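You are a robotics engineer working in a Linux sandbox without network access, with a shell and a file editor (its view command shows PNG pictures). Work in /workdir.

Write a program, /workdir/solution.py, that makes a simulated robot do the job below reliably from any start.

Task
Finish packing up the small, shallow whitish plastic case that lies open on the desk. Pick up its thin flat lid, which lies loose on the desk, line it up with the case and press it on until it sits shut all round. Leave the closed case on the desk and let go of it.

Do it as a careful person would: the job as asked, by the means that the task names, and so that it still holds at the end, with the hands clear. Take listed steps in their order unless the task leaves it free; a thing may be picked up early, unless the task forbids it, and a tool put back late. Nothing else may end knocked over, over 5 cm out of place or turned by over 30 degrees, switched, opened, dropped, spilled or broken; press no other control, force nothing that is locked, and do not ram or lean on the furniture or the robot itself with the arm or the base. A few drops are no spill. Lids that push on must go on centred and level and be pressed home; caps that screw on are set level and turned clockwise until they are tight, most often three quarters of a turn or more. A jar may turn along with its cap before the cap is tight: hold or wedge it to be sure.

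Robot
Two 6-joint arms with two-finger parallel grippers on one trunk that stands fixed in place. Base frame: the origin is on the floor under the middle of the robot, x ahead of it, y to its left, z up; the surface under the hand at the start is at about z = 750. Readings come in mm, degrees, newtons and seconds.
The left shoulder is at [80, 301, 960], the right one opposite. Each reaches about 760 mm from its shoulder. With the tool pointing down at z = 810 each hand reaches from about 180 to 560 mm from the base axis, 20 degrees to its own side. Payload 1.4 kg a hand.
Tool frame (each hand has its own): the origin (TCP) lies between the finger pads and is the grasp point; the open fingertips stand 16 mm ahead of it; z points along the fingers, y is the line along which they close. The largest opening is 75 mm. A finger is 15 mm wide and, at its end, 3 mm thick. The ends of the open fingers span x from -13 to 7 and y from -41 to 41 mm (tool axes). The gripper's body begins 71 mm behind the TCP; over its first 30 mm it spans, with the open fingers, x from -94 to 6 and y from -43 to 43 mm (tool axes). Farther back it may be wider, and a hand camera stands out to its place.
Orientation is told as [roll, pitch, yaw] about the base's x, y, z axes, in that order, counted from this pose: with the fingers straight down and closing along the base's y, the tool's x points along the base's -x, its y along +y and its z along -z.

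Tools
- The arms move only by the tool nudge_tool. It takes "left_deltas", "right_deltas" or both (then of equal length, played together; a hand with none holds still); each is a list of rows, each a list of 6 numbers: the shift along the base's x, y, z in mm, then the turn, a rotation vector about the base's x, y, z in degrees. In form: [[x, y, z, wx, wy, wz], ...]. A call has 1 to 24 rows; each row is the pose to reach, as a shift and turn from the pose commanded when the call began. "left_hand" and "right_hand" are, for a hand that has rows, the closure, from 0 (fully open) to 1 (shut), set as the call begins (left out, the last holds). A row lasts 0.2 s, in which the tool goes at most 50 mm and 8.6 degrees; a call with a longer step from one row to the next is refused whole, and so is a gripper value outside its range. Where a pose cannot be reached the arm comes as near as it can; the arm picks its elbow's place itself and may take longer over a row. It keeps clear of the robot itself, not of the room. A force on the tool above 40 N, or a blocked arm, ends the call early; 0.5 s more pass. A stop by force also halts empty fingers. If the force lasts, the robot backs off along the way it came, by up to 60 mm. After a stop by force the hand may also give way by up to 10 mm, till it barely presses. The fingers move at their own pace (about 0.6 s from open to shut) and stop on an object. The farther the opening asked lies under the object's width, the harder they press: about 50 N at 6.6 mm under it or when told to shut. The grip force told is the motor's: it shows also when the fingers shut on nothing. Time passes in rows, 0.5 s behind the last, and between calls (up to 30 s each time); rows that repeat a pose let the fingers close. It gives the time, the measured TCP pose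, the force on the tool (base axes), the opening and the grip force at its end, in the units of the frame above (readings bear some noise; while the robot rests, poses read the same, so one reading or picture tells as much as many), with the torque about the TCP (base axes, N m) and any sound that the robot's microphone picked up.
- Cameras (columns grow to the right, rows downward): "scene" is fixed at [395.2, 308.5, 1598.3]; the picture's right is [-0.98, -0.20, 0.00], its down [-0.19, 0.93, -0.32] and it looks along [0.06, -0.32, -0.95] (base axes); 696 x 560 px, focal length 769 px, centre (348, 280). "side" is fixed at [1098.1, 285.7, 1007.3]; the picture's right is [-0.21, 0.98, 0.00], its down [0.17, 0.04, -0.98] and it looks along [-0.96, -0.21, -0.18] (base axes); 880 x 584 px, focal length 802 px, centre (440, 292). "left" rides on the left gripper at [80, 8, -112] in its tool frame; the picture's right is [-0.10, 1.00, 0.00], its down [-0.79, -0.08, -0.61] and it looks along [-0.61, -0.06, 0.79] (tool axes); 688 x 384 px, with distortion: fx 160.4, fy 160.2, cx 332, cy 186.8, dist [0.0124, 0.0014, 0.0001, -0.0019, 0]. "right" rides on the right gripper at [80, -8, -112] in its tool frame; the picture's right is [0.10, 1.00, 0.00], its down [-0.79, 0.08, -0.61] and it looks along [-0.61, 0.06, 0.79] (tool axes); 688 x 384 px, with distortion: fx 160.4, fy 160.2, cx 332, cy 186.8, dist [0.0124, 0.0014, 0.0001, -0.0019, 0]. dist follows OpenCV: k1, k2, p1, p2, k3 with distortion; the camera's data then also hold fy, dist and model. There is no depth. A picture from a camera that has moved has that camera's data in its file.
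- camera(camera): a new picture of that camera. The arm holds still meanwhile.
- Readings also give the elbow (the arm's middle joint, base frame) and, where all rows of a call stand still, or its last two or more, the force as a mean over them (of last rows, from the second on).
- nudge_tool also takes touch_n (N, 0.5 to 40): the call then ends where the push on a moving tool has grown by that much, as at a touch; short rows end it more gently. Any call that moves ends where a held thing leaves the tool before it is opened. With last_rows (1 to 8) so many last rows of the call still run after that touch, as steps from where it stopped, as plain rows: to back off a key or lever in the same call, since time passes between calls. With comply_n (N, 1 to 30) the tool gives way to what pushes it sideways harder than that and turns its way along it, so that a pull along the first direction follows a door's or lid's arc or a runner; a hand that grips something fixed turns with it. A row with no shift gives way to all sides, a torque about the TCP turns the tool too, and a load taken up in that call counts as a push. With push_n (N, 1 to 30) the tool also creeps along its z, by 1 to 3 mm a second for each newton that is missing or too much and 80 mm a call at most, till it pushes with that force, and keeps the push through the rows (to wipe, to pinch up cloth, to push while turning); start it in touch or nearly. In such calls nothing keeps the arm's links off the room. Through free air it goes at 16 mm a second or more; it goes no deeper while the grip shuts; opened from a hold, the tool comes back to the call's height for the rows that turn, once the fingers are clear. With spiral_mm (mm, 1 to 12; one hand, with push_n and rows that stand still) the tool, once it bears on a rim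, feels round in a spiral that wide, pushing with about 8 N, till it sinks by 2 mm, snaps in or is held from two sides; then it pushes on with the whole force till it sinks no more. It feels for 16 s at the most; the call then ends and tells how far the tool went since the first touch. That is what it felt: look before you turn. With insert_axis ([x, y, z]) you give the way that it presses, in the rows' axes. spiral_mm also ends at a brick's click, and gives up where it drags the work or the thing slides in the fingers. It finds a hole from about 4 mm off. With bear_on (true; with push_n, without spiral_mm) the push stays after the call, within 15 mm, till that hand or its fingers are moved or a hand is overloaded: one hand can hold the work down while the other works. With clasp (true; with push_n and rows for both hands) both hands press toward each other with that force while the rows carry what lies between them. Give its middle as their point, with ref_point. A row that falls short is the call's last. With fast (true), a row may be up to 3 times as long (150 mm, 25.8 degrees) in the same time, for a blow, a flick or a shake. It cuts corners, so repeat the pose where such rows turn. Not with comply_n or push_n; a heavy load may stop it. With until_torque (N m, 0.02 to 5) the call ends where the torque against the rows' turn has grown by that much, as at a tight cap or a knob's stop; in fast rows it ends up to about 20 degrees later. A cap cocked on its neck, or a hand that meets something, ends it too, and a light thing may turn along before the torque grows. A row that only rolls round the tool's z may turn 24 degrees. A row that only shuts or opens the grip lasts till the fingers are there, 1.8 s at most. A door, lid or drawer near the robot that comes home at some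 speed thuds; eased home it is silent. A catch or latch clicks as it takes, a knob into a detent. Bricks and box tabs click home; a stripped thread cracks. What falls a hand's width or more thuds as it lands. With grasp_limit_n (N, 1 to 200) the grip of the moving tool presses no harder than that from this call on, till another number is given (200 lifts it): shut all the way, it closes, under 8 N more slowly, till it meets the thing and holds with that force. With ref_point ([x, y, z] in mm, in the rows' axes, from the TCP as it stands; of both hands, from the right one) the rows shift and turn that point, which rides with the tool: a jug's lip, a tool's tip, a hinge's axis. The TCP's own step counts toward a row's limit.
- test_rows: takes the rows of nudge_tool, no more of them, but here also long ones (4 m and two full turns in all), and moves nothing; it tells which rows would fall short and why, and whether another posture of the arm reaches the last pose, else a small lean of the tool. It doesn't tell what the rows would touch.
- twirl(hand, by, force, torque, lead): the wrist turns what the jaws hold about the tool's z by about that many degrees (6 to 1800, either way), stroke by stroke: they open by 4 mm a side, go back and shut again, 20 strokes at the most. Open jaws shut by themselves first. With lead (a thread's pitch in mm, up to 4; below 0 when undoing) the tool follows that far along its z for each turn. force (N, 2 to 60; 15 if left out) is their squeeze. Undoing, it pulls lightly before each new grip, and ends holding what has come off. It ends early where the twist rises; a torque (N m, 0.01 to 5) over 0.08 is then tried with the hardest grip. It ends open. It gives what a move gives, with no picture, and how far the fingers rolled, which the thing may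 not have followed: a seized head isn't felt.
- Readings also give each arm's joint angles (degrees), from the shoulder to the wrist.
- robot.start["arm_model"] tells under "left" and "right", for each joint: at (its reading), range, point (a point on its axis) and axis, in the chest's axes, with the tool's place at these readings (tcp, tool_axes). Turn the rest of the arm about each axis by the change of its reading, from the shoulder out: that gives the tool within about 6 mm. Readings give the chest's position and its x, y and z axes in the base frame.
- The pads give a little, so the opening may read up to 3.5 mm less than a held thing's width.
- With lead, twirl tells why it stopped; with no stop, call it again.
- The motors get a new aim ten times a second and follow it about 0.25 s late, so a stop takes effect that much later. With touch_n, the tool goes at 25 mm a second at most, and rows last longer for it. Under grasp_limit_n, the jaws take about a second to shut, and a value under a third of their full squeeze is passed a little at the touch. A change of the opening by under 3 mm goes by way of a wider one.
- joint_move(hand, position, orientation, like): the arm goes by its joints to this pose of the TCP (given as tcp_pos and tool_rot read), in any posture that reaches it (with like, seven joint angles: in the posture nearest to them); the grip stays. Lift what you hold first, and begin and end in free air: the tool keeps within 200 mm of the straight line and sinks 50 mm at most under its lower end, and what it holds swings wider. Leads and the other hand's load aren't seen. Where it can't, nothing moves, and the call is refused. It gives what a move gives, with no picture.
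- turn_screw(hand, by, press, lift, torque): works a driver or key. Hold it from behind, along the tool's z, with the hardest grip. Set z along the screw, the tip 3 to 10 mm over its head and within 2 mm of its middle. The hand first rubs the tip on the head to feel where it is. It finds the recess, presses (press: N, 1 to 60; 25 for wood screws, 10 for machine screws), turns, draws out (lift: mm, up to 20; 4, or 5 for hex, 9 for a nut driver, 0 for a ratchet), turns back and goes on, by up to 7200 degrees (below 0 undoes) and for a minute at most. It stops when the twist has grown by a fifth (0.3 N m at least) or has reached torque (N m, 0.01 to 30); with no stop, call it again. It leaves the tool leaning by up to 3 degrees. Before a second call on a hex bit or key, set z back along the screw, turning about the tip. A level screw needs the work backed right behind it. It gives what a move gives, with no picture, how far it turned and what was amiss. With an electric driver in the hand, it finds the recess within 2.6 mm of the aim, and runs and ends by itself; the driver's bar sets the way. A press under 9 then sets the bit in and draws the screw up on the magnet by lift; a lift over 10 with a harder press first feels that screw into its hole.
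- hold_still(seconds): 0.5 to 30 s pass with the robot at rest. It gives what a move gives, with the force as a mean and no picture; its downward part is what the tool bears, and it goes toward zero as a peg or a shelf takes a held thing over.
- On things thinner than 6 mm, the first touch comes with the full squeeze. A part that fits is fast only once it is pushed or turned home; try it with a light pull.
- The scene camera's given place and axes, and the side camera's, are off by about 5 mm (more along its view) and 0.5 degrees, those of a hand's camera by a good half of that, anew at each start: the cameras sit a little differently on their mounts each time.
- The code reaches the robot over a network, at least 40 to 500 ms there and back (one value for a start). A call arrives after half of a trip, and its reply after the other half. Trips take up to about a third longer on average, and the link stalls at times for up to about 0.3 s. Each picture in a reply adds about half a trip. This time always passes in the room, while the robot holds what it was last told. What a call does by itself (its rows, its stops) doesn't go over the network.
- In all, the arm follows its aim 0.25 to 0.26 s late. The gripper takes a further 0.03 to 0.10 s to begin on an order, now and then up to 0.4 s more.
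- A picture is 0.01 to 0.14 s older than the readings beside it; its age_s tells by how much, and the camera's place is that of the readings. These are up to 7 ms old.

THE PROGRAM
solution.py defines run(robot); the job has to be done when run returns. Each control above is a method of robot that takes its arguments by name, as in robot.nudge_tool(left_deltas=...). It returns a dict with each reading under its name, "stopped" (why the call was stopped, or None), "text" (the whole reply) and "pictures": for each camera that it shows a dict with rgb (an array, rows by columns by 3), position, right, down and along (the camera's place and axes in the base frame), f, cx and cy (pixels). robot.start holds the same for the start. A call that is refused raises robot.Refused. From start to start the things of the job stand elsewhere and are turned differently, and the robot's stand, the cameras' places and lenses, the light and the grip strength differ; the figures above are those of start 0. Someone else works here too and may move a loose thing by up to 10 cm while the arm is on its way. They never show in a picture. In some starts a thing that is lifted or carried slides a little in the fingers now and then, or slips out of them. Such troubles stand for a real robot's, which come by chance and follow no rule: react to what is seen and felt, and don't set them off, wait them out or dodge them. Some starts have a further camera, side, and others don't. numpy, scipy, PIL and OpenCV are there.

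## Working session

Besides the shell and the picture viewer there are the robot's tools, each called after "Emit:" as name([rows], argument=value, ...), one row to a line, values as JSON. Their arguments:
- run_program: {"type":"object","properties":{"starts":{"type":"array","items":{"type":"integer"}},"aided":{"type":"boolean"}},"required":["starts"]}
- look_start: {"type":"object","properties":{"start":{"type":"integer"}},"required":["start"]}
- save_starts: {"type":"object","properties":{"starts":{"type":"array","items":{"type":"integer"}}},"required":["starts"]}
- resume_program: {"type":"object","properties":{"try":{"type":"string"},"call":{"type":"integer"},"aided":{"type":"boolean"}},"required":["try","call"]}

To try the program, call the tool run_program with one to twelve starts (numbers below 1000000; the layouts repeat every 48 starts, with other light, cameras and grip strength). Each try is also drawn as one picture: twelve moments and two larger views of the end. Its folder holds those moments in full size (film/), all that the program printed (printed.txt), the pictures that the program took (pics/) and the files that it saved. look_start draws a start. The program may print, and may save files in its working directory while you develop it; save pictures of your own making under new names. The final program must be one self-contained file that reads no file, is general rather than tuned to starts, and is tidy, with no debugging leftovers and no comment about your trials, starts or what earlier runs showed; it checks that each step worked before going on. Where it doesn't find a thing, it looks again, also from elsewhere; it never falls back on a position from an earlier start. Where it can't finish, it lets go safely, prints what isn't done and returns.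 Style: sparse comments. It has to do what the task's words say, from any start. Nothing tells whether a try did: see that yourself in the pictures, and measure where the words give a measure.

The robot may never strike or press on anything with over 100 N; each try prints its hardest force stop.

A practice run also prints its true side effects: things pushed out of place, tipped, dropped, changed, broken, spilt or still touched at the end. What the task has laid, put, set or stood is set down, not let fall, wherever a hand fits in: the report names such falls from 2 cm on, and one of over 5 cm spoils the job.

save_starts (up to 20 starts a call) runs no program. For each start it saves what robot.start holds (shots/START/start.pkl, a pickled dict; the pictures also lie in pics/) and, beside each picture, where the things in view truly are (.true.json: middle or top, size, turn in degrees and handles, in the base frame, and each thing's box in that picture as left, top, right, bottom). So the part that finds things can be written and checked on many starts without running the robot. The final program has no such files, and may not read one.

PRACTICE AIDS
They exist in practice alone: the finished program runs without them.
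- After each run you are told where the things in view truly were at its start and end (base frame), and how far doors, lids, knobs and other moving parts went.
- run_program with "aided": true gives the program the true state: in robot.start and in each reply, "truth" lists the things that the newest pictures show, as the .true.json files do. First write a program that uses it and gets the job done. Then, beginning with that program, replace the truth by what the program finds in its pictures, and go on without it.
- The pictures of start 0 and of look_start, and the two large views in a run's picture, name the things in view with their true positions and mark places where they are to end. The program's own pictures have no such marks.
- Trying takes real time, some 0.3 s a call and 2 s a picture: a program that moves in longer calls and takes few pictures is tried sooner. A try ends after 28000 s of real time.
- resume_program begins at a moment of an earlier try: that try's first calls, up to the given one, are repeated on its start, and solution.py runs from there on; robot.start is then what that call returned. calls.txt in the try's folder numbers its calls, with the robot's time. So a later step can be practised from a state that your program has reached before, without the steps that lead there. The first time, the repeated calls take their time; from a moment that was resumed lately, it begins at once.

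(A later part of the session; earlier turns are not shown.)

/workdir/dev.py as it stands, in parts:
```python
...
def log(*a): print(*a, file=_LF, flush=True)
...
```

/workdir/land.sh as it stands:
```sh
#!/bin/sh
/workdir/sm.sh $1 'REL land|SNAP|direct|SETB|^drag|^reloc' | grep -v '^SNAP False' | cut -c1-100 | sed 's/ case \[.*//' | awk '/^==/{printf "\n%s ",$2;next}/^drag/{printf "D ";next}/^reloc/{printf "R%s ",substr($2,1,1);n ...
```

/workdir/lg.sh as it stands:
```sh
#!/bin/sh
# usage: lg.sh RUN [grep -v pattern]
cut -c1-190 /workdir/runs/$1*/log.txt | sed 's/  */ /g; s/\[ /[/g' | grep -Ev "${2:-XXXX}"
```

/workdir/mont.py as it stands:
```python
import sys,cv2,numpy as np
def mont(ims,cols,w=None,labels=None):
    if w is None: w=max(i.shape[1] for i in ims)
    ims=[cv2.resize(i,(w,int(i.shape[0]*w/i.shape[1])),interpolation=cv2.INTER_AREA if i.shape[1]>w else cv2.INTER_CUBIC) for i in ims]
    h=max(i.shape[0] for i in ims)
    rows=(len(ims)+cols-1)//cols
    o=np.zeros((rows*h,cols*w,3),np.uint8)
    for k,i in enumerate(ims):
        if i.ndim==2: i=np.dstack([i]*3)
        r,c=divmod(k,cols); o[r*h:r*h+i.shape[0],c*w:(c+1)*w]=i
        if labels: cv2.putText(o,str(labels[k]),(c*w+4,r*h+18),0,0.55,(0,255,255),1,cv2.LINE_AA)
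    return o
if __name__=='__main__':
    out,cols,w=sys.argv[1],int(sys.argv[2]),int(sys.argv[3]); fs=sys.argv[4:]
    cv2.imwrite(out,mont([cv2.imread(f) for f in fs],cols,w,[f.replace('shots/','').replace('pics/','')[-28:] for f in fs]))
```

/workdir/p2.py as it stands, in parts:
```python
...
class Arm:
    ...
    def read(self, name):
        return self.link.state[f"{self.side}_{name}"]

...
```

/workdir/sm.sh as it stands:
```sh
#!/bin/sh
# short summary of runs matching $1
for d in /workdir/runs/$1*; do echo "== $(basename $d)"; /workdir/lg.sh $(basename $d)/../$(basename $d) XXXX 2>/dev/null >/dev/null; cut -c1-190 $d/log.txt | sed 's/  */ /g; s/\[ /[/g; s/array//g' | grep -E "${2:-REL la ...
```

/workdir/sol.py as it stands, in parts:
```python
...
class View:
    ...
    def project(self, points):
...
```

Emit:
run_program(starts=[261338,262357,455508,493780,313315,848619,322569,286196,310138,603250,470402,34389], aided=true)

```text
start 261338: the program ran to its end; ended at 266 s after 115 calls; force stops 0; side effects: none; picture: runs/043_start261338/film.png
truly, at the start (base frame, mm): small plastic case middle [735.0, 99.0, 756.0], turned 98.0 degrees; plastic case lid middle [509.0, -14.0, 752.0], turned -135.0 degrees; pen middle [608.0, -184.0, 755.0], turned -65.0 degrees; stubby screwdriver middle [665.0, -113.0, 766.0], turned -25.0 degrees
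truly, at the end (base frame, mm): small plastic case middle [531.0, 81.0, 756.0], turned 67.0 degrees; plastic case lid middle [531.0, 81.0, 763.0], turned -113.0 degrees; kitchen scale tare button middle [218.0, -537.0, 769.0], slid to -0.0 (shut 0.0, open 2.0); kitchen scale middle [318.0, -559.0, 759.0], turned -135.0 degrees; stubby screwdriver middle [665.0, -113.0, 766.0], turned -25.0 degrees; cereal bowl middle [566.0, -509.0, 784.0], turned -135.0 degrees; pen middle [608.0, -184.0, 755.0], turned -65.0 degrees; drive dock middle [516.0, -658.0, 776.0], turned -135.0 degrees
truly, parts that move: dock copy button slides from 0 (shut) to 2 (open) mm: -0 at the start, -0 to -0 on the way, -0 at the end; dock power button slides from 0 (shut) to 2 (open) mm: -0 at the start, -0 to -0 on the way, -0 at the end; system key slides from 0 (shut) to 4 (open) mm: -0 at the start, -0 to -0 on the way, -0 at the end; left control key slides from 0 (shut) to 4 (open) mm: -0 at the start, -0 to -0 on the way, -0 at the end; left alt key slides from 0 (shut) to 4 (open) mm: -0 at the start, -0 to -0 on the way, -0 at the end; left shift key slides from 0 (shut) to 4 (open) mm: -0 at the start, -0 to -0 on the way, -0 at the end; z key slides from 0 (shut) to 4 (open) mm: -0 at the start, -0 to -0 on the way, -0 at the end; space key slides from 0 (shut) to 4 (open) mm: -0 at the start, -0 to -0 on the way, -0 at the end
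The case is shut.

start 262357: the program ran to its end; ended at 54 s after 30 calls; force stops 0; side effects: none; picture: runs/043_start262357/film.png
truly, at the start (base frame, mm): small plastic case middle [532.0, -14.0, 756.0], turned 168.0 degrees; plastic case lid middle [438.0, -85.0, 752.0], turned -135.0 degrees; pen middle [537.0, -254.0, 755.0], turned -65.0 degrees; stubby screwdriver middle [594.0, -184.0, 766.0], turned -25.0 degrees
truly, at the end (base frame, mm): small plastic case middle [532.0, -14.0, 756.0], turned 170.0 degrees; plastic case lid middle [532.0, -14.0, 763.0], turned 169.0 degrees; stubby screwdriver middle [594.0, -184.0, 766.0], turned -25.0 degrees; pen middle [537.0, -254.0, 755.0], turned -65.0 degrees; right alt key middle [717.0, -255.0, 775.0], slid to -0.0 (shut 0.0, open 4.0); function key middle [703.0, -274.0, 775.0], slid to -0.0 (shut 0.0, open 4.0); space key middle [761.0, -199.0, 775.0], slid to -0.0 (shut 0.0, open 4.0); menu key middle [688.0, -293.0, 775.0], slid to -0.0 (shut 0.0, open 4.0); right control key middle [673.0, -311.0, 775.0], slid to -0.0 (shut 0.0, open 4.0); comma key middle [742.0, -254.0, 775.0], slid to -0.0 (shut 0.0, open 4.0); full stop key middle [731.0, -269.0, 775.0], slid to -0.0 (shut 0.0, open 4.0); slash key middle [719.0, -284.0, 775.0], slid to -0.0 (shut 0.0, open 4.0); left alt key middle [805.0, -143.0, 775.0], slid to -0.0 (shut 0.0, open 4.0); right shift key middle [697.0, -312.0, 776.0], slid to -0.0 (shut 0.0, open 4.0); system key middle [820.0, -124.0, 775.0], slid to -0.0 (shut 0.0, open 4.0); k key middle [763.0, -258.0, 776.0], slid to -0.0 (shut 0.0, open 4.0)
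truly, parts that move: kitchen scale tare button slides from 0 (shut) to 2 (open) mm: -0 at the start, -0 to -0 on the way, -0 at the end; dock power button slides from 0 (shut) to 2 (open) mm: -0 at the start, -0 to -0 on the way, -0 at the end; dock copy button slides from 0 (shut) to 2 (open) mm: -0 at the start, -0 to -0 on the way, -0 at the end; right control key slides from 0 (shut) to 4 (open) mm: -0 at the start, -0 to -0 on the way, -0 at the end; menu key slides from 0 (shut) to 4 (open) mm: -0 at the start, -0 to -0 on the way, -0 at the end; function key slides from 0 (shut) to 4 (open) mm: -0 at the start, -0 to -0 on the way, -0 at the end; right alt key slides from 0 (shut) to 4 (open) mm: -0 at the start, -0 to -0 on the way, -0 at the end; right shift key slides from 0 (shut) to 4 (open) mm: -0 at the start, -0 to -0 on the way, -0 at the end
The case is shut.

start 455508: the program ran to its end; ended at 97 s after 49 calls; force stops 0; side effects: none; picture: runs/043_start455508/film.png
truly, at the start (base frame, mm): small plastic case middle [519.0, 108.0, 756.0], turned -165.0 degrees; plastic case lid middle [509.0, -85.0, 752.0], turned -135.0 degrees; pen middle [608.0, -254.0, 755.0], turned -65.0 degrees; stubby screwdriver middle [665.0, -184.0, 766.0], turned -25.0 degrees
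truly, at the end (base frame, mm): small plastic case middle [451.0, -12.0, 756.0], turned -145.0 degrees; plastic case lid middle [451.0, -12.0, 763.0], turned -145.0 degrees; stubby screwdriver middle [665.0, -184.0, 766.0], turned -25.0 degrees; pen middle [608.0, -254.0, 755.0], turned -65.0 degrees
truly, parts that move: kitchen scale tare button slides from 0 (shut) to 2 (open) mm: -0 at the start, -0 to -0 on the way, -0 at the end; dock power button slides from 0 (shut) to 2 (open) mm: -0 at the start, -0 to -0 on the way, -0 at the end; dock copy button slides from 0 (shut) to 2 (open) mm: -0 at the start, -0 to -0 on the way, -0 at the end; left alt key slides from 0 (shut) to 4 (open) mm: -0 at the start, -0 to -0 on the way, -0 at the end; space key slides from 0 (shut) to 4 (open) mm: -0 at the start, -0 to -0 on the way, -0 at the end; system key slides from 0 (shut) to 4 (open) mm: -0 at the start, -0 to -0 on the way, -0 at the end; left control key slides from 0 (shut) to 4 (open) mm: -0 at the start, -0 to -0 on the way, -0 at the end; right alt key slides from 0 (shut) to 4 (open) mm: -0 at the start, -0 to -0 on the way, -0 at the end
The case is shut.

start 493780: the program ran to its end; ended at 98 s after 49 calls; force stops 0; side effects: none; picture: runs/043_start493780/film.png
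truly, at the start (base frame, mm): small plastic case middle [644.0, 98.0, 756.0], turned 109.0 degrees; plastic case lid middle [438.0, -85.0, 752.0], turned -135.0 degrees; pen middle [537.0, -255.0, 755.0], turned -65.0 degrees; stubby screwdriver middle [594.0, -184.0, 766.0], turned -25.0 degrees; right control key middle [673.0, -312.0, 775.0], slid to -0.0 (shut 0.0, open 4.0); menu key middle [688.0, -293.0, 775.0], slid to -0.0 (shut 0.0, open 4.0); function key middle [703.0, -274.0, 775.0], slid to -0.0 (shut 0.0, open 4.0); right shift key middle [697.0, -312.0, 776.0], slid to -0.0 (shut 0.0, open 4.0); computer mouse middle [615.0, -431.0, 769.0], turned -129.0 degrees; right alt key middle [717.0, -255.0, 775.0], slid to -0.0 (shut 0.0, open 4.0); slash key middle [719.0, -284.0, 775.0], slid to -0.0 (shut 0.0, open 4.0); enter key middle [709.0, -328.0, 776.0], slid to -0.0 (shut 0.0, open 4.0); full stop key middle [731.0, -269.0, 775.0], slid to -0.0 (shut 0.0, open 4.0); quote key middle [728.0, -303.0, 776.0], slid to -0.0 (shut 0.0, open 4.0); comma key middle [742.0, -254.0, 775.0], slid to -0.0 (shut 0.0, open 4.0); semicolon key middle [740.0, -288.0, 776.0], slid to -0.0 (shut 0.0, open 4.0)
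truly, at the end (base frame, mm): small plastic case middle [418.0, 9.0, 756.0], turned 82.0 degrees; plastic case lid middle [418.0, 9.0, 763.0], turned -98.0 degrees; stubby screwdriver middle [594.0, -184.0, 766.0], turned -25.0 degrees; pen middle [537.0, -255.0, 755.0], turned -65.0 degrees; function key middle [703.0, -274.0, 775.0], slid to -0.0 (shut 0.0, open 4.0); menu key middle [688.0, -293.0, 775.0], slid to -0.0 (shut 0.0, open 4.0); right alt key middle [717.0, -255.0, 775.0], slid to -0.0 (shut 0.0, open 4.0); right control key middle [673.0, -312.0, 775.0], slid to -0.0 (shut 0.0, open 4.0)
truly, parts that move: right control key slides from 0 (shut) to 4 (open) mm: -0 at the start, -0 to -0 on the way, -0 at the end; menu key slides from 0 (shut) to 4 (open) mm: -0 at the start, -0 to -0 on the way, -0 at the end; function key slides from 0 (shut) to 4 (open) mm: -0 at the start, -0 to -0 on the way, -0 at the end; right shift key slides from 0 (shut) to 4 (open) mm: -0 at the start, -0 to -0 on the way, -0 at the end; right alt key slides from 0 (shut) to 4 (open) mm: -0 at the start, -0 to -0 on the way, -0 at the end; slash key slides from 0 (shut) to 4 (open) mm: -0 at the start, -0 to -0 on the way, -0 at the end; enter key slides from 0 (shut) to 4 (open) mm: -0 at the start, -0 to -0 on the way, -0 at the end; full stop key slides from 0 (shut) to 4 (open) mm: -0 at the start, -0 to -0 on the way, -0 at the end
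The case is shut.

start 313315: the program ran to its end; ended at 98 s after 50 calls; force stops 0; side effects: none; picture: runs/043_start313315/film.png
truly, at the start (base frame, mm): small plastic case middle [593.0, 156.0, 756.0], turned 60.0 degrees; plastic case lid middle [438.0, -85.0, 752.0], turned -135.0 degrees; pen middle [537.0, -254.0, 755.0], turned -65.0 degrees; stubby screwdriver middle [594.0, -184.0, 766.0], turned -25.0 degrees
truly, at the end (base frame, mm): small plastic case middle [409.0, -7.0, 756.0], turned 42.0 degrees; plastic case lid middle [409.0, -7.0, 763.0], turned -139.0 degrees; stubby screwdriver middle [594.0, -184.0, 766.0], turned -25.0 degrees; pen middle [537.0, -254.0, 755.0], turned -65.0 degrees; menu key middle [688.0, -293.0, 775.0], slid to -0.0 (shut 0.0, open 4.0); right control key middle [673.0, -311.0, 775.0], slid to -0.0 (shut 0.0, open 4.0); function key middle [703.0, -274.0, 775.0], slid to -0.0 (shut 0.0, open 4.0); right alt key middle [717.0, -255.0, 775.0], slid to -0.0 (shut 0.0, open 4.0)
truly, parts that move: dock power button slides from 0 (shut) to 2 (open) mm: -0 at the start, -0 to -0 on the way, -0 at the end; dock copy button slides from 0 (shut) to 2 (open) mm: -0 at the start, -0 to -0 on the way, -0 at the end; left control key slides from 0 (shut) to 4 (open) mm: -0 at the start, -0 to -0 on the way, -0 at the end; system key slides from 0 (shut) to 4 (open) mm: -0 at the start, -0 to -0 on the way, -0 at the end; left alt key slides from 0 (shut) to 4 (open) mm: -0 at the start, -0 to -0 on the way, -0 at the end; left shift key slides from 0 (shut) to 4 (open) mm: -0 at the start, -0 to -0 on the way, -0 at the end; right alt key slides from 0 (shut) to 4 (open) mm: -0 at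 the start, -0 to -0 on the way, -0 at the end; function key slides from 0 (shut) to 4 (open) mm: -0 at the start, -0 to -0 on the way, -0 at the end
The case is shut.

start 848619: the program ran to its end; ended at 163 s after 80 calls; force stops 0; side effects: none; picture: runs/043_start848619/film.png
truly, at the start (base frame, mm): small plastic case middle [533.0, 259.0, 756.0], turned 109.0 degrees; plastic case lid middle [474.0, 21.0, 752.0], turned -135.0 degrees; pen middle [573.0, -148.0, 755.0], turned -65.0 degrees; stubby screwdriver middle [629.0, -78.0, 766.0], turned -25.0 degrees
truly, at the end (base frame, mm): small plastic case middle [503.0, 119.0, 756.0], turned 66.0 degrees; plastic case lid middle [503.0, 119.0, 763.0], turned -114.0 degrees; kitchen scale middle [283.0, -523.0, 759.0], turned -135.0 degrees; kitchen scale tare button middle [183.0, -501.0, 769.0], slid to -0.0 (shut 0.0, open 2.0); dock copy button middle [433.0, -631.0, 802.0], slid to -0.0 (shut 0.0, open 2.0); dock power button middle [489.0, -574.0, 802.0], slid to -0.0 (shut 0.0, open 2.0); cereal bowl middle [530.0, -474.0, 784.0], turned -135.0 degrees; stubby screwdriver middle [629.0, -78.0, 766.0], turned -25.0 degrees; drive dock middle [481.0, -622.0, 776.0], turned -135.0 degrees; pen middle [573.0, -148.0, 755.0], turned -65.0 degrees; computer mouse middle [651.0, -325.0, 769.0], turned -129.0 degrees; space key middle [796.0, -93.0, 775.0], slid to -0.0 (shut 0.0, open 4.0); right alt key middle [753.0, -149.0, 775.0], slid to -0.0 (shut 0.0, open 4.0); function key middle [738.0, -168.0, 775.0], slid to -0.0 (shut 0.0, open 4.0)
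truly, parts that move: dock power button slides from 0 (shut) to 2 (open) mm: -0 at the start, -0 to -0 on the way, -0 at the end; space key slides from 0 (shut) to 4 (open) mm: -0 at the start, -0 to -0 on the way, -0 at the end; left control key slides from 0 (shut) to 4 (open) mm: -0 at the start, -0 to -0 on the way, -0 at the end; system key slides from 0 (shut) to 4 (open) mm: -0 at the start, -0 to -0 on the way, -0 at the end; left alt key slides from 0 (shut) to 4 (open) mm: -0 at the start, -0 to -0 on the way, -0 at the end; left shift key slides from 0 (shut) to 4 (open) mm: -0 at the start, -0 to -0 on the way, -0 at the end; z key slides from 0 (shut) to 4 (open) mm: -0 at the start, -0 to -0 on the way, -0 at the end; right alt key slides from 0 (shut) to 4 (open) mm: -0 at the start, -0 to -0 on the way, -0 at the end
Setback: the left arm was stopped: stopped in row 5 (left hand): the held thing left the tool; the commanded pose is now the measured one.
The case is shut.

start 322569: the program ran to its end; ended at 93 s after 49 calls; force stops 0; side effects: none; picture: runs/043_start322569/film.png
truly, at the start (base frame, mm): small plastic case middle [678.0, 217.0, 756.0], turned -72.0 degrees; plastic case lid middle [509.0, -14.0, 752.0], turned -135.0 degrees; pen middle [608.0, -184.0, 755.0], turned -65.0 degrees; stubby screwdriver middle [665.0, -113.0, 766.0], turned -25.0 degrees
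truly, at the end (base frame, mm): small plastic case middle [477.0, 67.0, 756.0], turned -138.0 degrees; plastic case lid middle [477.0, 67.0, 763.0], turned -138.0 degrees; stubby screwdriver middle [665.0, -113.0, 766.0], turned -25.0 degrees; pen middle [608.0, -184.0, 755.0], turned -65.0 degrees; menu key middle [759.0, -222.0, 775.0], slid to -0.0 (shut 0.0, open 4.0); right control key middle [744.0, -241.0, 775.0], slid to -0.0 (shut 0.0, open 4.0); function key middle [773.0, -203.0, 775.0], slid to -0.0 (shut 0.0, open 4.0); right alt key middle [788.0, -185.0, 775.0], slid to -0.0 (shut 0.0, open 4.0)
truly, parts that move: kitchen scale tare button slides from 0 (shut) to 2 (open) mm: -0 at the start, -0 to -0 on the way, -0 at the end; dock copy button slides from 0 (shut) to 2 (open) mm: -0 at the start, -0 to -0 on the way, -0 at the end; dock power button slides from 0 (shut) to 2 (open) mm: -0 at the start, -0 to -0 on the way, -0 at the end; left control key slides from 0 (shut) to 4 (open) mm: -0 at the start, -0 to -0 on the way, -0 at the end; system key slides from 0 (shut) to 4 (open) mm: -0 at the start, -0 to -0 on the way, -0 at the end; left alt key slides from 0 (shut) to 4 (open) mm: -0 at the start, -0 to -0 on the way, -0 at the end; left shift key slides from 0 (shut) to 4 (open) mm: -0 at the start, -0 to -0 on the way, -0 at the end; z key slides from 0 (shut) to 4 (open) mm: -0 at the start, -0 to -0 on the way, -0 at the end
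The case is shut.

start 286196: the program ran to its end; ended at 297 s after 148 calls; force stops 0; side effects: none; picture: runs/043_start286196/film.png
truly, at the start (base frame, mm): small plastic case middle [680.0, -76.0, 756.0], turned -135.0 degrees; plastic case lid middle [474.0, -120.0, 752.0], turned -135.0 degrees; pen middle [573.0, -290.0, 755.0], turned -65.0 degrees; stubby screwdriver middle [629.0, -219.0, 766.0], turned -25.0 degrees
truly, at the end (base frame, mm): small plastic case middle [460.0, -36.0, 756.0], turned -144.0 degrees; plastic case lid middle [460.0, -36.0, 763.0], turned -144.0 degrees; stubby screwdriver middle [629.0, -219.0, 766.0], turned -25.0 degrees; pen middle [573.0, -290.0, 755.0], turned -65.0 degrees; function key middle [738.0, -310.0, 775.0], slid to -0.0 (shut 0.0, open 4.0); menu key middle [723.0, -328.0, 775.0], slid to -0.0 (shut 0.0, open 4.0); right alt key middle [752.0, -291.0, 775.0], slid to -0.0 (shut 0.0, open 4.0); right control key middle [709.0, -347.0, 775.0], slid to -0.0 (shut 0.0, open 4.0); space key middle [796.0, -235.0, 775.0], slid to -0.0 (shut 0.0, open 4.0)
truly, parts that move: kitchen scale tare button slides from 0 (shut) to 2 (open) mm: -0 at the start, -0 to -0 on the way, -0 at the end; dock power button slides from 0 (shut) to 2 (open) mm: -0 at the start, -0 to -0 on the way, -0 at the end; dock copy button slides from 0 (shut) to 2 (open) mm: -0 at the start, -0 to -0 on the way, -0 at the end; space key slides from 0 (shut) to 4 (open) mm: -0 at the start, -0 to -0 on the way, -0 at the end; left alt key slides from 0 (shut) to 4 (open) mm: -0 at the start, -0 to -0 on the way, -0 at the end; system key slides from 0 (shut) to 4 (open) mm: -0 at the start, -0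 to -0 on the way, -0 at the end; v key slides from 0 (shut) to 4 (open) mm: -0 at the start, -0 to -0 on the way, -0 at the end; c key slides from 0 (shut) to 4 (open) mm: -0 at the start, -0 to -0 on the way, -0 at the end
Setback: the case is not where it was.
The case is shut.

start 310138: the program ran to its end; ended at 183 s after 107 calls; force stops 0; side effects: none; picture: runs/043_start310138/film.png
truly, at the start (base frame, mm): small plastic case middle [635.0, -23.0, 756.0], turned 144.0 degrees; plastic case lid middle [544.0, -49.0, 752.0], turned -135.0 degrees; pen middle [644.0, -219.0, 755.0], turned -65.0 degrees
truly, at the end (base frame, mm): small plastic case middle [478.0, 0.0, 756.0], turned -163.0 degrees; plastic case lid middle [478.0, 0.0, 763.0], turned -163.0 degrees; stubby screwdriver middle [700.0, -148.0, 766.0], turned -25.0 degrees; pen middle [644.0, -219.0, 755.0], turned -65.0 degrees; right control key middle [779.0, -276.0, 775.0], slid to -0.0 (shut 0.0, open 4.0)
truly, parts that move: kitchen scale tare button slides from 0 (shut) to 2 (open) mm: -0 at the start, -0 to -0 on the way, -0 at the end; dock copy button slides from 0 (shut) to 2 (open) mm: -0 at the start, -0 to -0 on the way, -0 at the end; dock power button slides from 0 (shut) to 2 (open) mm: -0 at the start, -0 to -0 on the way, -0 at the end; space key slides from 0 (shut) to 4 (open) mm: -0 at the start, -0 to -0 on the way, -0 at the end; right alt key slides from 0 (shut) to 4 (open) mm: -0 at the start, -0 to -0 on the way, -0 at the end; function key slides from 0 (shut) to 4 (open) mm: -0 at the start, -0 to -0 on the way, -0 at the end; left alt key slides from 0 (shut) to 4 (open) mm: -0 at the start, -0 to -0 on the way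, -0 at the end; menu key slides from 0 (shut) to 4 (open) mm: -0 at the start, -0 to -0 on the way, -0 at the end
Setback: the case is not where it was.
The case is shut.

start 603250: the program ran to its end; ended at 343 s after 151 calls; force stops 0; side effects: none; picture: runs/043_start603250/film.png
truly, at the start (base frame, mm): small plastic case middle [714.0, 37.0, 756.0], turned -141.0 degrees; plastic case lid middle [509.0, -14.0, 752.0], turned -135.0 degrees; stubby screwdriver middle [665.0, -113.0, 766.0], turned -25.0 degrees; pen middle [608.0, -184.0, 755.0], turned -65.0 degrees
truly, at the end (base frame, mm): small plastic case middle [522.0, -100.0, 756.0], turned -153.0 degrees; plastic case lid middle [522.0, -100.0, 763.0], turned -153.0 degrees; pen middle [608.0, -184.0, 755.0], turned -65.0 degrees; stubby screwdriver middle [665.0, -113.0, 766.0], turned -25.0 degrees; right control key middle [744.0, -241.0, 775.0], slid to -0.0 (shut 0.0, open 4.0); menu key middle [759.0, -222.0, 775.0], slid to -0.0 (shut 0.0, open 4.0); function key middle [773.0, -203.0, 775.0], slid to -0.0 (shut 0.0, open 4.0); right shift key middle [768.0, -241.0, 776.0], slid to -0.0 (shut 0.0, open 4.0); computer mouse middle [686.0, -360.0, 769.0], turned -129.0 degrees; right alt key middle [788.0, -185.0, 775.0], slid to -0.0 (shut 0.0, open 4.0); slash key middle [790.0, -213.0, 775.0], slid to -0.0 (shut 0.0, open 4.0); enter key middle [780.0, -257.0, 776.0], slid to -0.0 (shut 0.0, open 4.0); full stop key middle [801.0, -198.0, 775.0], slid to -0.0 (shut 0.0, open 4.0); quote key middle [799.0, -232.0, 776.0], slid to -0.0 (shut 0.0, open 4.0); comma key middle [813.0, -183.0, 775.0], slid to -0.0 (shut 0.0, open 4.0); semicolon key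 middle [811.0, -217.0, 776.0], slid to -0.0 (shut 0.0, open 4.0)
truly, parts that move: kitchen scale tare button slides from 0 (shut) to 2 (open) mm: -0 at the start, -0 to -0 on the way, -0 at the end; dock copy button slides from 0 (shut) to 2 (open) mm: -0 at the start, -0 to -0 on the way, -0 at the end; dock power button slides from 0 (shut) to 2 (open) mm: -0 at the start, -0 to -0 on the way, -0 at the end; left alt key slides from 0 (shut) to 4 (open) mm: -0 at the start, -0 to -0 on the way, -0 at the end; system key slides from 0 (shut) to 4 (open) mm: -0 at the start, -0 to -0 on the way, -0 at the end; space key slides from 0 (shut) to 4 (open) mm: -0 at the start, -0 to -0 on the way, -0 at the end; left control key slides from 0 (shut) to 4 (open) mm: -0 at the start, -0 to -0 on the way, -0 at the end; c key slides from 0 (shut) to 4 (open) mm: -0 at the start, -0 to -0 on the way, -0 at the end
Setback: the planned grip does not reach.
The case is shut.

start 470402: the program ran to its end; ended at 130 s after 65 calls; force stops 0; side effects: none; picture: runs/043_start470402/film.png
truly, at the start (base frame, mm): small plastic case middle [659.0, 149.0, 756.0], turned 75.0 degrees; plastic case lid middle [474.0, -49.0, 752.0], turned -135.0 degrees; pen middle [573.0, -219.0, 755.0], turned -65.0 degrees; stubby screwdriver middle [629.0, -148.0, 766.0], turned -25.0 degrees
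truly, at the end (base frame, mm): small plastic case middle [478.0, 43.0, 756.0], turned 40.0 degrees; plastic case lid middle [478.0, 43.0, 763.0], turned -139.0 degrees; stubby screwdriver middle [629.0, -148.0, 766.0], turned -25.0 degrees; pen middle [573.0, -219.0, 755.0], turned -65.0 degrees; function key middle [738.0, -239.0, 775.0], slid to -0.0 (shut 0.0, open 4.0); right alt key middle [753.0, -220.0, 775.0], slid to -0.0 (shut 0.0, open 4.0); menu key middle [723.0, -257.0, 775.0], slid to -0.0 (shut 0.0, open 4.0); right control key middle [709.0, -276.0, 775.0], slid to -0.0 (shut 0.0, open 4.0); space key middle [796.0, -164.0, 775.0], slid to -0.0 (shut 0.0, open 4.0); slash key middle [754.0, -249.0, 775.0], slid to -0.0 (shut 0.0, open 4.0); full stop key middle [766.0, -234.0, 775.0], slid to -0.0 (shut 0.0, open 4.0); right shift key middle [732.0, -277.0, 776.0], slid to -0.0 (shut 0.0, open 4.0); comma key middle [778.0, -219.0, 775.0], slid to -0.0 (shut 0.0, open 4.0); m key middle [789.0, -204.0, 775.0], slid to -0.0 (shut 0.0, open 4.0); n key middle [801.0, -189.0, 775.0], slid to -0.0 (shut 0.0, open 4.0); b key middle [813.0, -174.0, 775.0], slid to -0.0 (shut 0.0, open 4.0)
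truly, parts that move: kitchen scale tare button slides from 0 (shut) to 2 (open) mm: -0 at the start, -0 to -0 on the way, -0 at the end; dock power button slides from 0 (shut) to 2 (open) mm: -0 at the start, -0 to -0 on the way, -0 at the end; dock copy button slides from 0 (shut) to 2 (open) mm: -0 at the start, -0 to -0 on the way, -0 at the end; left control key slides from 0 (shut) to 4 (open) mm: -0 at the start, -0 to -0 on the way, -0 at the end; system key slides from 0 (shut) to 4 (open) mm: -0 at the start, -0 to -0 on the way, -0 at the end; left alt key slides from 0 (shut) to 4 (open) mm: -0 at the start, -0 to -0 on the way, -0 at the end; left shift key slides from 0 (shut) to 4 (open) mm: -0 at the start, -0 to -0 on the way, -0 at the end; z key slides from 0 (shut) to 4 (open) mm: -0 at the start, -0 to -0 on the way, -0 at the end
The case is shut.

start 34389: the program ran to its end; ended at 96 s after 49 calls; force stops 0; side effects: none; picture: runs/043_start34389/film.png
truly, at the start (base frame, mm): small plastic case middle [605.0, 269.0, 756.0], turned 8.0 degrees; plastic case lid middle [474.0, 21.0, 752.0], turned -135.0 degrees; pen middle [573.0, -148.0, 755.0], turned -65.0 degrees; stubby screwdriver middle [629.0, -78.0, 766.0], turned -25.0 degrees
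truly, at the end (base frame, mm): small plastic case middle [491.0, 128.0, 756.0], turned -20.0 degrees; plastic case lid middle [491.0, 128.0, 763.0], turned 161.0 degrees; kitchen scale middle [283.0, -523.0, 759.0], turned -135.0 degrees; kitchen scale tare button middle [183.0, -501.0, 769.0], slid to -0.0 (shut 0.0, open 2.0); dock copy button middle [433.0, -631.0, 802.0], slid to -0.0 (shut 0.0, open 2.0); dock power button middle [489.0, -574.0, 802.0], slid to -0.0 (shut 0.0, open 2.0); cereal bowl middle [530.0, -474.0, 784.0], turned -135.0 degrees; drive dock middle [481.0, -622.0, 776.0], turned -135.0 degrees; stubby screwdriver middle [629.0, -78.0, 766.0], turned -25.0 degrees; pen middle [573.0, -148.0, 755.0], turned -65.0 degrees; computer mouse middle [651.0, -325.0, 769.0], turned -129.0 degrees
truly, parts that move: dock power button slides from 0 (shut) to 2 (open) mm: -0 at the start, -0 to -0 on the way, -0 at the end; space key slides from 0 (shut) to 4 (open) mm: -0 at the start, -0 to -0 on the way, -0 at the end; b key slides from 0 (shut) to 4 (open) mm: -0 at the start, -0 to -0 on the way, -0 at the end; n key slides from 0 (shut) to 4 (open) mm: -0 at the start, -0 to -0 on the way, -0 at the end; m key slides from 0 (shut) to 4 (open) mm: -0 at the start, -0 to -0 on the way, -0 at the end; right alt key slides from 0 (shut) to 4 (open) mm: -0 at the start, -0 to -0 on the way, -0 at the end; left control key slides from 0 (shut) to 4 (open) mm: -0 at the start, -0 to -0 on the way, -0 at the end; system key slides from 0 (shut) to 4 (open) mm: -0 at the start, -0 to -0 on the way, -0 at the end
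The case is shut.
```

```bash
cd /workdir; echo "[568584, 653063, 261518, 229667, 415400, 102925, 522438, 474432, 949081, 922386, 5790, 937889]
[531948, 104311, 488000, 559403, 481903, 756629, 497164, 291075, 757359, 743741, 277489, 90129]" > starts.txt; ./land.sh 043; ./sm.sh 043_start286196 'survey|^drag|reloc|SETB|direct|cost|down|RIGHT'; ./sm.sh 043_start603250 'survey|^drag|reloc|SETB|direct|cost|down|RIGHT';  ./sm.sh 043_start310138 'survey|^drag|reloc|SETB|direct|cost|down|RIGHT'
```

```text
043_start261338 D D D D Rc left[3.20. |  [-1.3 -0.8 -1.2] T [1.3 -0.6 -0.5]  S14
043_start262357 right[0.24. |  [-0.1 0.9 -1.2] T [-0. -0. 0.5]  S8
043_start286196 Rc X D D D D D Rc right[0.6. |  [-1.5 -0.1 -0.5] T [-0. 0. -0.5]  S14
043_start310138 Rc X Rc right[0.20. |  [-1.8 -0.9 -1.7] T [3.9 -1.1 0.5] |  [3.9 0. 0.7] T [3.9 -1. -0.5] |  [0.6 -1.2 1.1] T [2.9 -0.8 0.5] |  [-2.3 -0.6 -0.2] T [-1. 0.3 0.5]  S14
043_start313315 Rc right[0.6. |  [-1.2 -0.6 -0.8] T [-0. 0. -0.5]  S14
043_start322569 Rc right[0.22. |  [0.1 0.1 -0.8] T [0.8 -0.6 -0.5]  S14
043_start34389 Rc left[0.8. |  [-1. -0.8 -2.6] T [0. -0. -0.5]  S14
043_start455508 Rc right[0.8. |  [-1.3 -0.2 -0.3] T [-0. -0. -0.5]  S14
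043_start470402 Rc right[0.20. |  [-3. 0.4 -2. ] T [-3.6 0.5 -0.5] |  [1. -0.3 -1.5] T [-0. 0. 0.5]  S14
043_start493780 Rc right[0.6. |  [-0.8 0.7 -1.8] T [0.2 -1. -0.5]  S14
043_start603250 D D D D Rc X D Rc right[0.16. |  [-0.2 0.5 -0.1] T [-0. -0. 0.5]  S14
043_start848619 Rc X Rc left[3.8. |  [-1.6 -0.5 -3.1] T [-3.2 -0.3 -0.5] |  [1. -0.3 -3.6] T [0.9 0.4 -0.5]  S14

== 043_start286196
survey {'lid': ([468.8, -116.2, 755. , 45. ]), 'case': ([673.8, -70.9, 762. , 45. ])}
 cost case 65.8
relocate case right [0. 45. -9.] [450. -30. 762.] 34.69515353123397
SETBACK the case is not where it was
survey {'lid': ([468.8, -116.2, 755. , 45. ]), 'case': ([713.4, 12.3, 762. , 48. ])}
drag case
 down [6.2 -0.7 9.1 -0.5 -1.8 0.1] 62
survey {'lid': ([468.8, -116.2, 755. , 45. ]), 'case': ([712.2, 13.6, 762. , 50. ])}
drag case
 down [4.3 -3.1 8.6 -0.7 -1.9 -0.3] 62
RIGHTING
survey {'lid': ([468.8, -116.2, 755. , 45. ]), 'case': ([706.3, 18.4, 762. , 55. ])}
drag case
 down [3.4 -2.4 4.7 -0.3 -1.5 -0.2] 60
survey {'lid': ([468.8, -116.2, 755. , 45. ]), 'case': ([683.8, 27.8, 762. , 58. ])}
drag case
 down [2.5 0.6 0.3 -0.1 -0.9 0.2] 56
survey {'lid': ([468.8, -116.2, 755. , 45. ]), 'case': ([661.1, 39.2, 762. , 57. ])}
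drag case
 down [4.3 0.4 -0. -0.3 -0.9 0. ] 52
survey {'lid': ([468.8, -116.2, 755. , 45. ]), 'case': ([645.8, 46.6, 762. , 60. ])}
 cost case 55.0
relocate case left [3. 45. -4.5] [450. -30. 762.] 34.69515353123397
 down [1.2 1.1 -12.7 -0.1 -0.4 0.1] tilt 45.0
survey {'lid': ([468.8, -116.2, 755. , 45. ]), 'case': ([455.3, -30.7, 762. , 38. ])}
direct right [0. 6. -0.] 14
 down [0.3 -1.2 -2.9 -0.4 -0.1 -0.2] tilt 7.0
== 043_start603250
survey {'lid': ([504.8, -5.2, 755. , 45. ]), 'case': ([709.4, 46.2, 762. , 40. ])}
drag case
 down [7.6 -1.6 11.1 -0.7 -2.3 0.3] 62
survey {'lid': ([504.8, -5.2, 755. , 45. ]), 'case': ([701.1, 51.7, 762. , 50. ])}
drag case
 down [5.4 -2.4 6.7 -0.9 -1.5 0.1] 60
survey {'lid': ([504.8, -5.2, 755. , 45. ]), 'case': ([685.8, 56.7, 762. , 50. ])}
drag case
 down [2.7 -1.8 2.7 -0.2 -0.9 -0. ] 56
survey {'lid': ([504.8, -5.2, 755. , 45. ]), 'case': ([669.9, 59.6, 762. , 50. ])}
drag case
 down [3.8 -3.1 3.6 -0.3 -0.9 -0.2] 52
survey {'lid': ([504.8, -5.2, 755. , 45. ]), 'case': ([665.7, 59.2, 762. , 50. ])}
 cost case 65.7
relocate case left [3. 45. -4.5] [510. -90. 762.] 25.003230719215036
SETBACK the planned grip does not reach
survey {'lid': ([504.8, -5.2, 755. , 45. ]), 'case': ([665.7, 59.2, 762. , 50. ])}
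drag case
 down [3.2 -2.2 2.9 -0.3 -0.9 -0.3] 52
survey {'lid': ([504.8, -5.2, 755. , 45. ]), 'case': ([649.3, 60.1, 762. , 47. ])}
 cost case 65.5
relocate case left [3. 45. -4.5] [510. -90. 762.] 25.003230719215036
 down [0.4 -0.4 -12.3 0.2 -0.2 -0.1] tilt 47.0
survey {'lid': ([504.8, -5.2, 755. , 45. ]), 'case': ([518.9, -91.7, 762. , 28. ])}
direct right [0. 16. -0.] 17
 down [-0.7 -0.7 -4.3 -0.1 0.4 -0.1] tilt 16.0
== 043_start310138
survey {'lid': ([548., -44., 755., 45.]), 'case': ([638.4, -15.9, 762. , 145. ])}
 cost case 67.7
relocate case left [2. 45. -9.] [555. -135. 762.] 158.4323092506401
SETBACK the case is not where it was
survey {'lid': ([548., -44., 755., 45.]), 'case': ([582.5, 40.3, 762. , 145. ])}
 cost case 57.7
relocate case left [2. 27. -0.] [480. 15. 762.] -163.13376971327222
 down [1.7 1.2 -9.4 -0.1 -0.3 -0. ] tilt 27.0
survey {'lid': ([548., -44., 755., 45.]), 'case': ([477.4, 5.1, 762. , 17. ])}
direct right [0. 20. -0.] 23
 down [-0.5 0.7 -2. -0. -0.3 -0.2] tilt 21.0
```

```bash
cd /workdir && ./sm.sh 043_start286196 'sight|TRUTH|^drag|down|RIGHT|survey' | sed -n 8,36p | cut -c1-140; ./sm.sh 043_start310138 'held|REL|case q|sight case|ahead' | tail -48 | cut -c1-130
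```

```text
 sight case rough 0.45 q 0.81 [686.7 19.2 761.6] [-2.8 6.8 41.9]
 sight case rough 0.96 q 1.0 [719.1 17.4 739.6] [2.3 4.4 45.6]
 sight case rough 0.97 q 1.0 [731.4 18.5 772. ] [0.7 -1.1 48.2]
 sight case rough 0.98 q 1.0 [730.5 14.7 762.1] [0.2 -0.2 48.1]
 sight case rough 0.99 q 1.0 [730. 13.5 762.2] [0.1 0.2 47.9]
 down [6.2 -0.7 9.1 -0.5 -1.8 0.1] 62
 TRUTH [([724.0, 6.0, 756.0], -134.0, 0)]
 TRUTH [([703.0, 22.0, 767.0], -130.0, 90), ([474.0, -120.0, 752.0], -135.0, 0)]
 sight case rough 0.99 q 1.0 [727.6 18.2 762.9] [0.1 0.6 51.7]
survey {'lid': ([468.8, -116.2, 755. , 45. ]), 'case': ([712.2, 13.6, 762. , 50. ])}
drag case
 sight case rough 0.96 q 1.0 [729.5 15.6 764.4] [-1.3 -0. 50.7]
 sight case rough 0.96 q 1.0 [730.5 18.2 761.9] [0. -0.1 51. ]
 sight case rough 0.8 q 0.97 [730.8 17.7 762.6] [0. 0.4 50.8]
 sight case rough 0.98 q 1.0 [729.6 19. 759.9] [1.1 0.1 51.7]
 down [4.3 -3.1 8.6 -0.7 -1.9 -0.3] 62
 TRUTH [([722.0, 9.0, 756.0], -130.0, 0)]
 TRUTH [([698.0, 24.0, 767.0], -126.0, 90), ([474.0, -120.0, 752.0], -135.0, 0)]
 sight case rough 0.2 q 0.59 [715.7 48.2 770.1] [-1.9 0.2 52.4]
 sight case rough 0.37 q 0.59 [715.7 48.2 770.1] [-1.9 0.2 52.4]
RIGHTING
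 TRUTH [([712.0, 14.0, 756.0], -126.0, 0), ([474.0, -120.0, 752.0], -135.0, 0)]
survey {'lid': ([468.8, -116.2, 755. , 45. ]), 'case': ([706.3, 18.4, 762. , 55. ])}
drag case
 sight case rough 0.97 q 1.0 [723.1 16.2 765.2] [-1.5 0.1 53.2]
 sight case rough 0.97 q 1.0 [723.2 23. 760. ] [0.3 -0.3 53.9]
 sight case rough 0.94 q 1.0 [723.7 22.6 762.5] [-0. 0.3 53.9]
 sight case rough 0.86 q 0.97 [722. 21.4 762.7] [0.2 0.3 53.8]
 down [3.4 -2.4 4.7 -0.3 -1.5 -0.2] 60
 sight case rough 0.78 q 0.99 [585.6 22.1 760. ] [0.8 -0. 144.4]
 held q 0.9 0.9 [-5.8 4. 0.5 1.1 -0.6 -0.8]
 sight case rough 0.99 q 1.0 [479.9 1.1 762.7] [-2. -0.1 15.2]
 held q 0.87 0.9 [-0.7 -0.6 -0.4 0.1 0.1 -0. ]
 case q 0.7 [1.7 -2.6 -0.2 -0.1 -0.1 -0.3]
 REL hover [2.4 -15.7 16.6] [0.1 0.6 0.5] TRUE [10.2 -16.2 19.5] yaw 1 tilt 2 case [474 0 756]
 held q 0.86 0.89 [0. -0.2 -0. -0.1 -0. 0.1]
 case q 0.45 [-1. -0.1 -0.1 -0. -0. 0.1]
 REL hover [5.7 -1.1 10.9] [-0.4 0.3 -0.1] TRUE [12.1 -1.2 12.5] yaw 0 tilt 1 case [474 0 756]
 REL low [-1.9 -1.1 2.2] [-0.2 0.6 -0.1] TRUE [4.8 -1.3 3.5] yaw 0 tilt 2 case [474 0 756]
 REL land [-1.8 -0.9 -1.7] [-0.4 0.3 0.1] TRUE [3.9 -1.1 0.5] yaw 0 tilt 1 case [475 1 756]
 REL after [-1.1 -1.4 -1.6] [-0.3 0.2 -0. ] TRUE [4.8 -1.3 0.5] yaw 0 tilt 0 case [475 1 756]
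 ahead (([0., 0.]), ([-2.1, -0.9])) [1.8 0.5]
 held q 0.83 0.84 [-0.3 0.8 -0.1 -2.8 -1.3 -0. ]
 sight case rough 1.0 q 1.0 [476.4 -0. 758.8] [-0.8 0.5 14.9]
 held q 0.91 0.9 [-0.1 -0.3 0.2 0.6 -0. -0.2]
 case q 1.0 [-0.8 -0.1 0.1 0. 0. -0.1]
 REL hover [7.1 -17.5 16.8] [0.4 0.2 0.1] TRUE [9. -16.8 16.5] yaw 1 tilt 2 case [475 1 756]
 held q 0.94 0.94 [0. -0.3 0. 0.1 -0.1 -0. ]
 case q 1.0 [-0. -0.8 0.1 -0. 0. 0.3]
 REL hover [7.9 -0.9 11.2] [0.1 0.2 -0.5] TRUE [9.2 -0.4 10.5] yaw 0 tilt 2 case [475 1 756]
 REL low [1.8 -1.9 3.1] [-0.2 -0.1 -0.2] TRUE [3.9 -1. 2.5] yaw 1 tilt 2 case [475 1 756]
 REL land [3.9 0. 0.7] [0.1 -0.5 -0.3] TRUE [3.9 -1. -0.5] yaw 0 tilt 2 case [477 3 757]
 REL after [5.1 -0.7 0. ] [-0.4 -0.8 -0.3] TRUE [4.1 -0.1 -0.5] yaw 0 tilt 2 case [477 2 756]
 ahead (([1.8, 0.5]), ([5.4, 0. ])) [-0. 0.5]
 held q 0.88 0.88 [0.2 0. -0.3 0.6 -2.1 0.1]
 sight case rough 1.0 q 1.0 [478.1 1.2 762.6] [0.2 0.3 15.8]
 held q 0.91 0.91 [-0. 0.1 0.1 0. 0.1 0.1]
 case q 1.0 [-0.6 0.1 0.1 0.1 0. 0.1]
 REL hover [5.4 -17.8 16.4] [0.1 0.3 0.1] TRUE [6.5 -17.4 15.5] yaw 0 tilt 2 case [477 2 756]
 held q 0.91 0.88 [0.1 0. 0.1 -0.1 0.1 0.1]
 case q 1.0 [-0.1 -0.6 0. 0. 0. 0. ]
 REL hover [5.5 -0.8 11.4] [-0.1 0.3 -0.2] TRUE [6.3 0.3 10.5] yaw 0 tilt 2 case [477 2 756]
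 REL low [0.5 -1. 2.6] [-0. 0. -0.1] TRUE [2.9 -0.8 1.5] yaw 0 tilt 2 case [476 2 756]
 REL land [0.6 -1.2 1.1] [-0.2 -0.2 -0.1] TRUE [2.9 -0.8 0.5] yaw 0 tilt 1 case [476 2 756]
 REL after [3.1 -2.7 0.2] [-0.4 -1.1 -0.2] TRUE [4.1 -0.1 -0.5] yaw 0 tilt 2 case [477 2 756]
 ahead (([-0. , 0.5]), ([2.3, -1.2])) [-1. 0.8]
 held q 0.92 0.92 [0.1 0.1 -0.1 0.6 -2.4 -0.1]
 sight case rough 1.0 q 1.0 [478.9 -1.6 763.3] [-0.3 -0. 15. ]
 held q 0.93 0.95 [-0.1 0.2 -0.1 0.2 0.3 -0. ]
 case q 1.0 [-0.3 -0. -0. 0. 0. -0.1]
 REL hover [2.7 -18.1 16.4] [0.2 0.2 0.1] TRUE [4.6 -17.8 16.5] yaw 0 tilt 1 case [477 -1 756]
 held q 0.95 0.93 [0.2 -0.4 -0.2 0.1 0.1 0.1]
 case q 1.0 [0.4 -0.1 0. -0. -0. 0.4]
 REL hover [3.2 -1.6 11.3] [0.1 0.8 -0.4] TRUE [4.8 -1.3 10.5] yaw 0 tilt 2 case [477 -1 756]
 REL low [-1.5 -0.8 2.1] [-0.2 0.1 -0.1] TRUE [-0. -0. 1.5] yaw 0 tilt 1 case [478 -1 756]
 REL land [-2.3 -0.6 -0.2] [-0.2 0.2 -0.1] TRUE [-1. 0.3 0.5] yaw 0 tilt 1 case [478 -1 756]
 REL after [-1.2 -1.5 -0.9] [-0.2 -0.1 -0.2] TRUE [-0. -0. -0.5] yaw 0 tilt 1 case [478 0 756]
```

```bash
cd /workdir && cat > st2.py <<'E'
import glob,re,sys,numpy as np
def nums(s): return [float(x) for x in re.findall(r'-?\d+\.?\d*',s)]
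for pat in sys.argv[1:]:
  for d in sorted(glob.glob(f'runs/{pat}*')):
    L=open(d+'/log.txt').read().split('\n'); out=[]
    for i,l in enumerate(L):
        if l.startswith('  down') and 'tilt' not in l and 'poke' not in l:
            v=nums(l); T=[nums(x) for x in L[i+1:i+9] if 'TRUTH' in x]
            T=[t for t in T if t and t[2]>754]
            if len(T)<2: out.append(f"[l{v[-1]:.0f} z{v[2]:.0f} ?]"); continue
            a,b=T[:2]
            r=min(np.hypot(a[0]-60,a[1]-300),np.hypot(a[0]-60,a[1]+300))
            out.append(f"[r{r:.0f} l{v[-1]:.0f} z{v[2]:.0f} m{np.hypot(a[0]-b[0],a[1]-b[1]):.0f} y{(b[3]-a[3]+90)%180-90:.0f}"+(f" T{a[4]:.0f}/{b[4]:.0f}" if max(a[4],b[4])>3 else "")+"]")
        if 'RIGHTING' in l: out.append('RIGHT')
    if out: print(d[5:],' '.join(out))
E
python3 st2.py 034 040 043
```

```text
034_start20 [r661 l-0 z2 m53 y-3]
034_start29 [r719 l-0 z4 m22 y0 T0/36] [r697 l0 z0 m25 y0] [r672 l0 z1 m62 y-4 T0/7]
034_start31 [r699 l0 z2 m22 y-6] [r678 l0 z2 m19 y2] [r659 l0 z3 m49 y-10]
034_start34 [r707 l-0 z5 m22 y-1 T0/15] [r686 l-0 z2 m22 y-1] [r663 l0 z4 m17 y1] [r647 l-0 z4 m56 y4]
034_start49 [r685 l-0 z1 m17 y1]
034_start79 [r699 l0 z1 m19 y0] [r680 l0 z1 m6 y0] [r676 l-0 z1 m16 y-1] [r668 l0 z1 m41 y-1]
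040_start145 [r689 l52 z4 m13 y2] [r683 l49 z1 m29 y-3]
040_start151 [r705 l56 z2 m23 y0 T0/9] [r681 l49 z-0 m53 y-1 T0/10]
040_start170 [r705 l56 z4 m23 y0] [r681 l52 z4 m19 y1] [r662 l49 z3 m45 y0 T0/9]
040_start173 [r722 l60 z8 m28 y-1 T0/90] [r718 l60 z8 m36 y-1 T0/90] [r707 l60 z8 m27 y-1 T0/90] [r702 l56 z7 m32 y-4 T0/90] [r686 l56 z4 m20 y-1 T0/5] [r662 l49 z3 m49 y1 T0/7]
040_start174 [r672 l49 z3 m48 y0 T0/8]
040_start175 [r700 l56 z2 m21 y3] [r679 l52 z1 m23 y0] [r656 l49 z-0 m39 y-1]
040_start178 [r709 l60 z6 m22 y0 T0/58] [r695 l56 z4 m19 y-1 T0/12] [r675 l56 z2 m22 y0] [r652 l49 z1 m47 y1 T0/5]
043_start261338 [r705 l56 z2 m22 y0] [r686 l52 z5 m14 y2] [r675 l52 z5 m14 y2] [r663 l49 z2 m45 y-1 T0/6]
043_start286196 [r726 l62 z9 m26 y4 T0/90] [r723 l62 z9 m28 y4 T0/90] RIGHT [r715 l60 z5 m28 y2 T0/25] [r688 l56 z0 m23 y1] [r665 l52 z-0 m17 y1]
043_start603250 [r711 l62 z11 m20 y8 T0/36] [r700 l60 z7 m22 y0 T0/14] [r679 l56 z3 m15 y2] [r666 l52 z4 m6 y1] [r662 l52 z3 m18 y0]
```

```bash
cd /workdir && cat sv.py; for r in 040_start173 043_start286196 043_start603250 040_start178; do ls runs/$r/pics | grep -c side.png; done
```

```text
# sv.py RUN [n]: side crops round the case
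import pickle,cv2,numpy as np,glob,sys
from mont import mont
from sol import *
ims=[];lab=[];N=int(sys.argv[2]) if len(sys.argv)>2 else 7
for d in sorted(glob.glob(f'runs/{sys.argv[1]}*')):
    P=pickle.load(open(d+'/pics.pkl','rb'));n=0
    for i,cam,st in P:
        t={x['name']:x for x in st.get('truth',[])}
        if cam=='side' and n<N and 'small plastic case' in t:
            p=st['pictures'][cam];u,v=View(p).project(np.array(t['small plastic case']['centre'])).astype(int);R=70
            im=cv2.copyMakeBorder(p['rgb'],R,R,R,R,0)[v-10:v+2*R-10,u:u+2*R,::-1]
            ims.append(im);lab.append(f'{d[-3:]}:{i}');n+=1
cv2.imwrite('v/c.png',mont(ims,N,1500//N,lab))
13
12
11
9
```

```bash
cd /workdir && python3 - <<'E'
import pickle,cv2,numpy as np
from mont import mont
from sol import *
ims=[];lab=[]
for d in ['runs/043_start286196','runs/040_start173']:
    P=pickle.load(open(d+'/pics.pkl','rb'));n=0
    for i,cam,st in P:
        t={x['name']:x for x in st.get('truth',[])}
        if cam=='side' and n<3 and 'small plastic case' in t:
            p=st['pictures'][cam];u,v=View(p).project(np.array(t['small plastic case']['centre'])).astype(int);R=60
            im=cv2.copyMakeBorder(p['rgb'],R,R,R,R,0)[v-15:v+2*R-15,u:u+2*R,::-1]
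            ims.append(np.clip(im*1.4,0,255).astype(np.uint8));lab.append(f'{d[-3:]}:{i}');n+=1
cv2.imwrite('v/c.png',mont(ims,3,420,lab))
E
```

```text
(no output)
```

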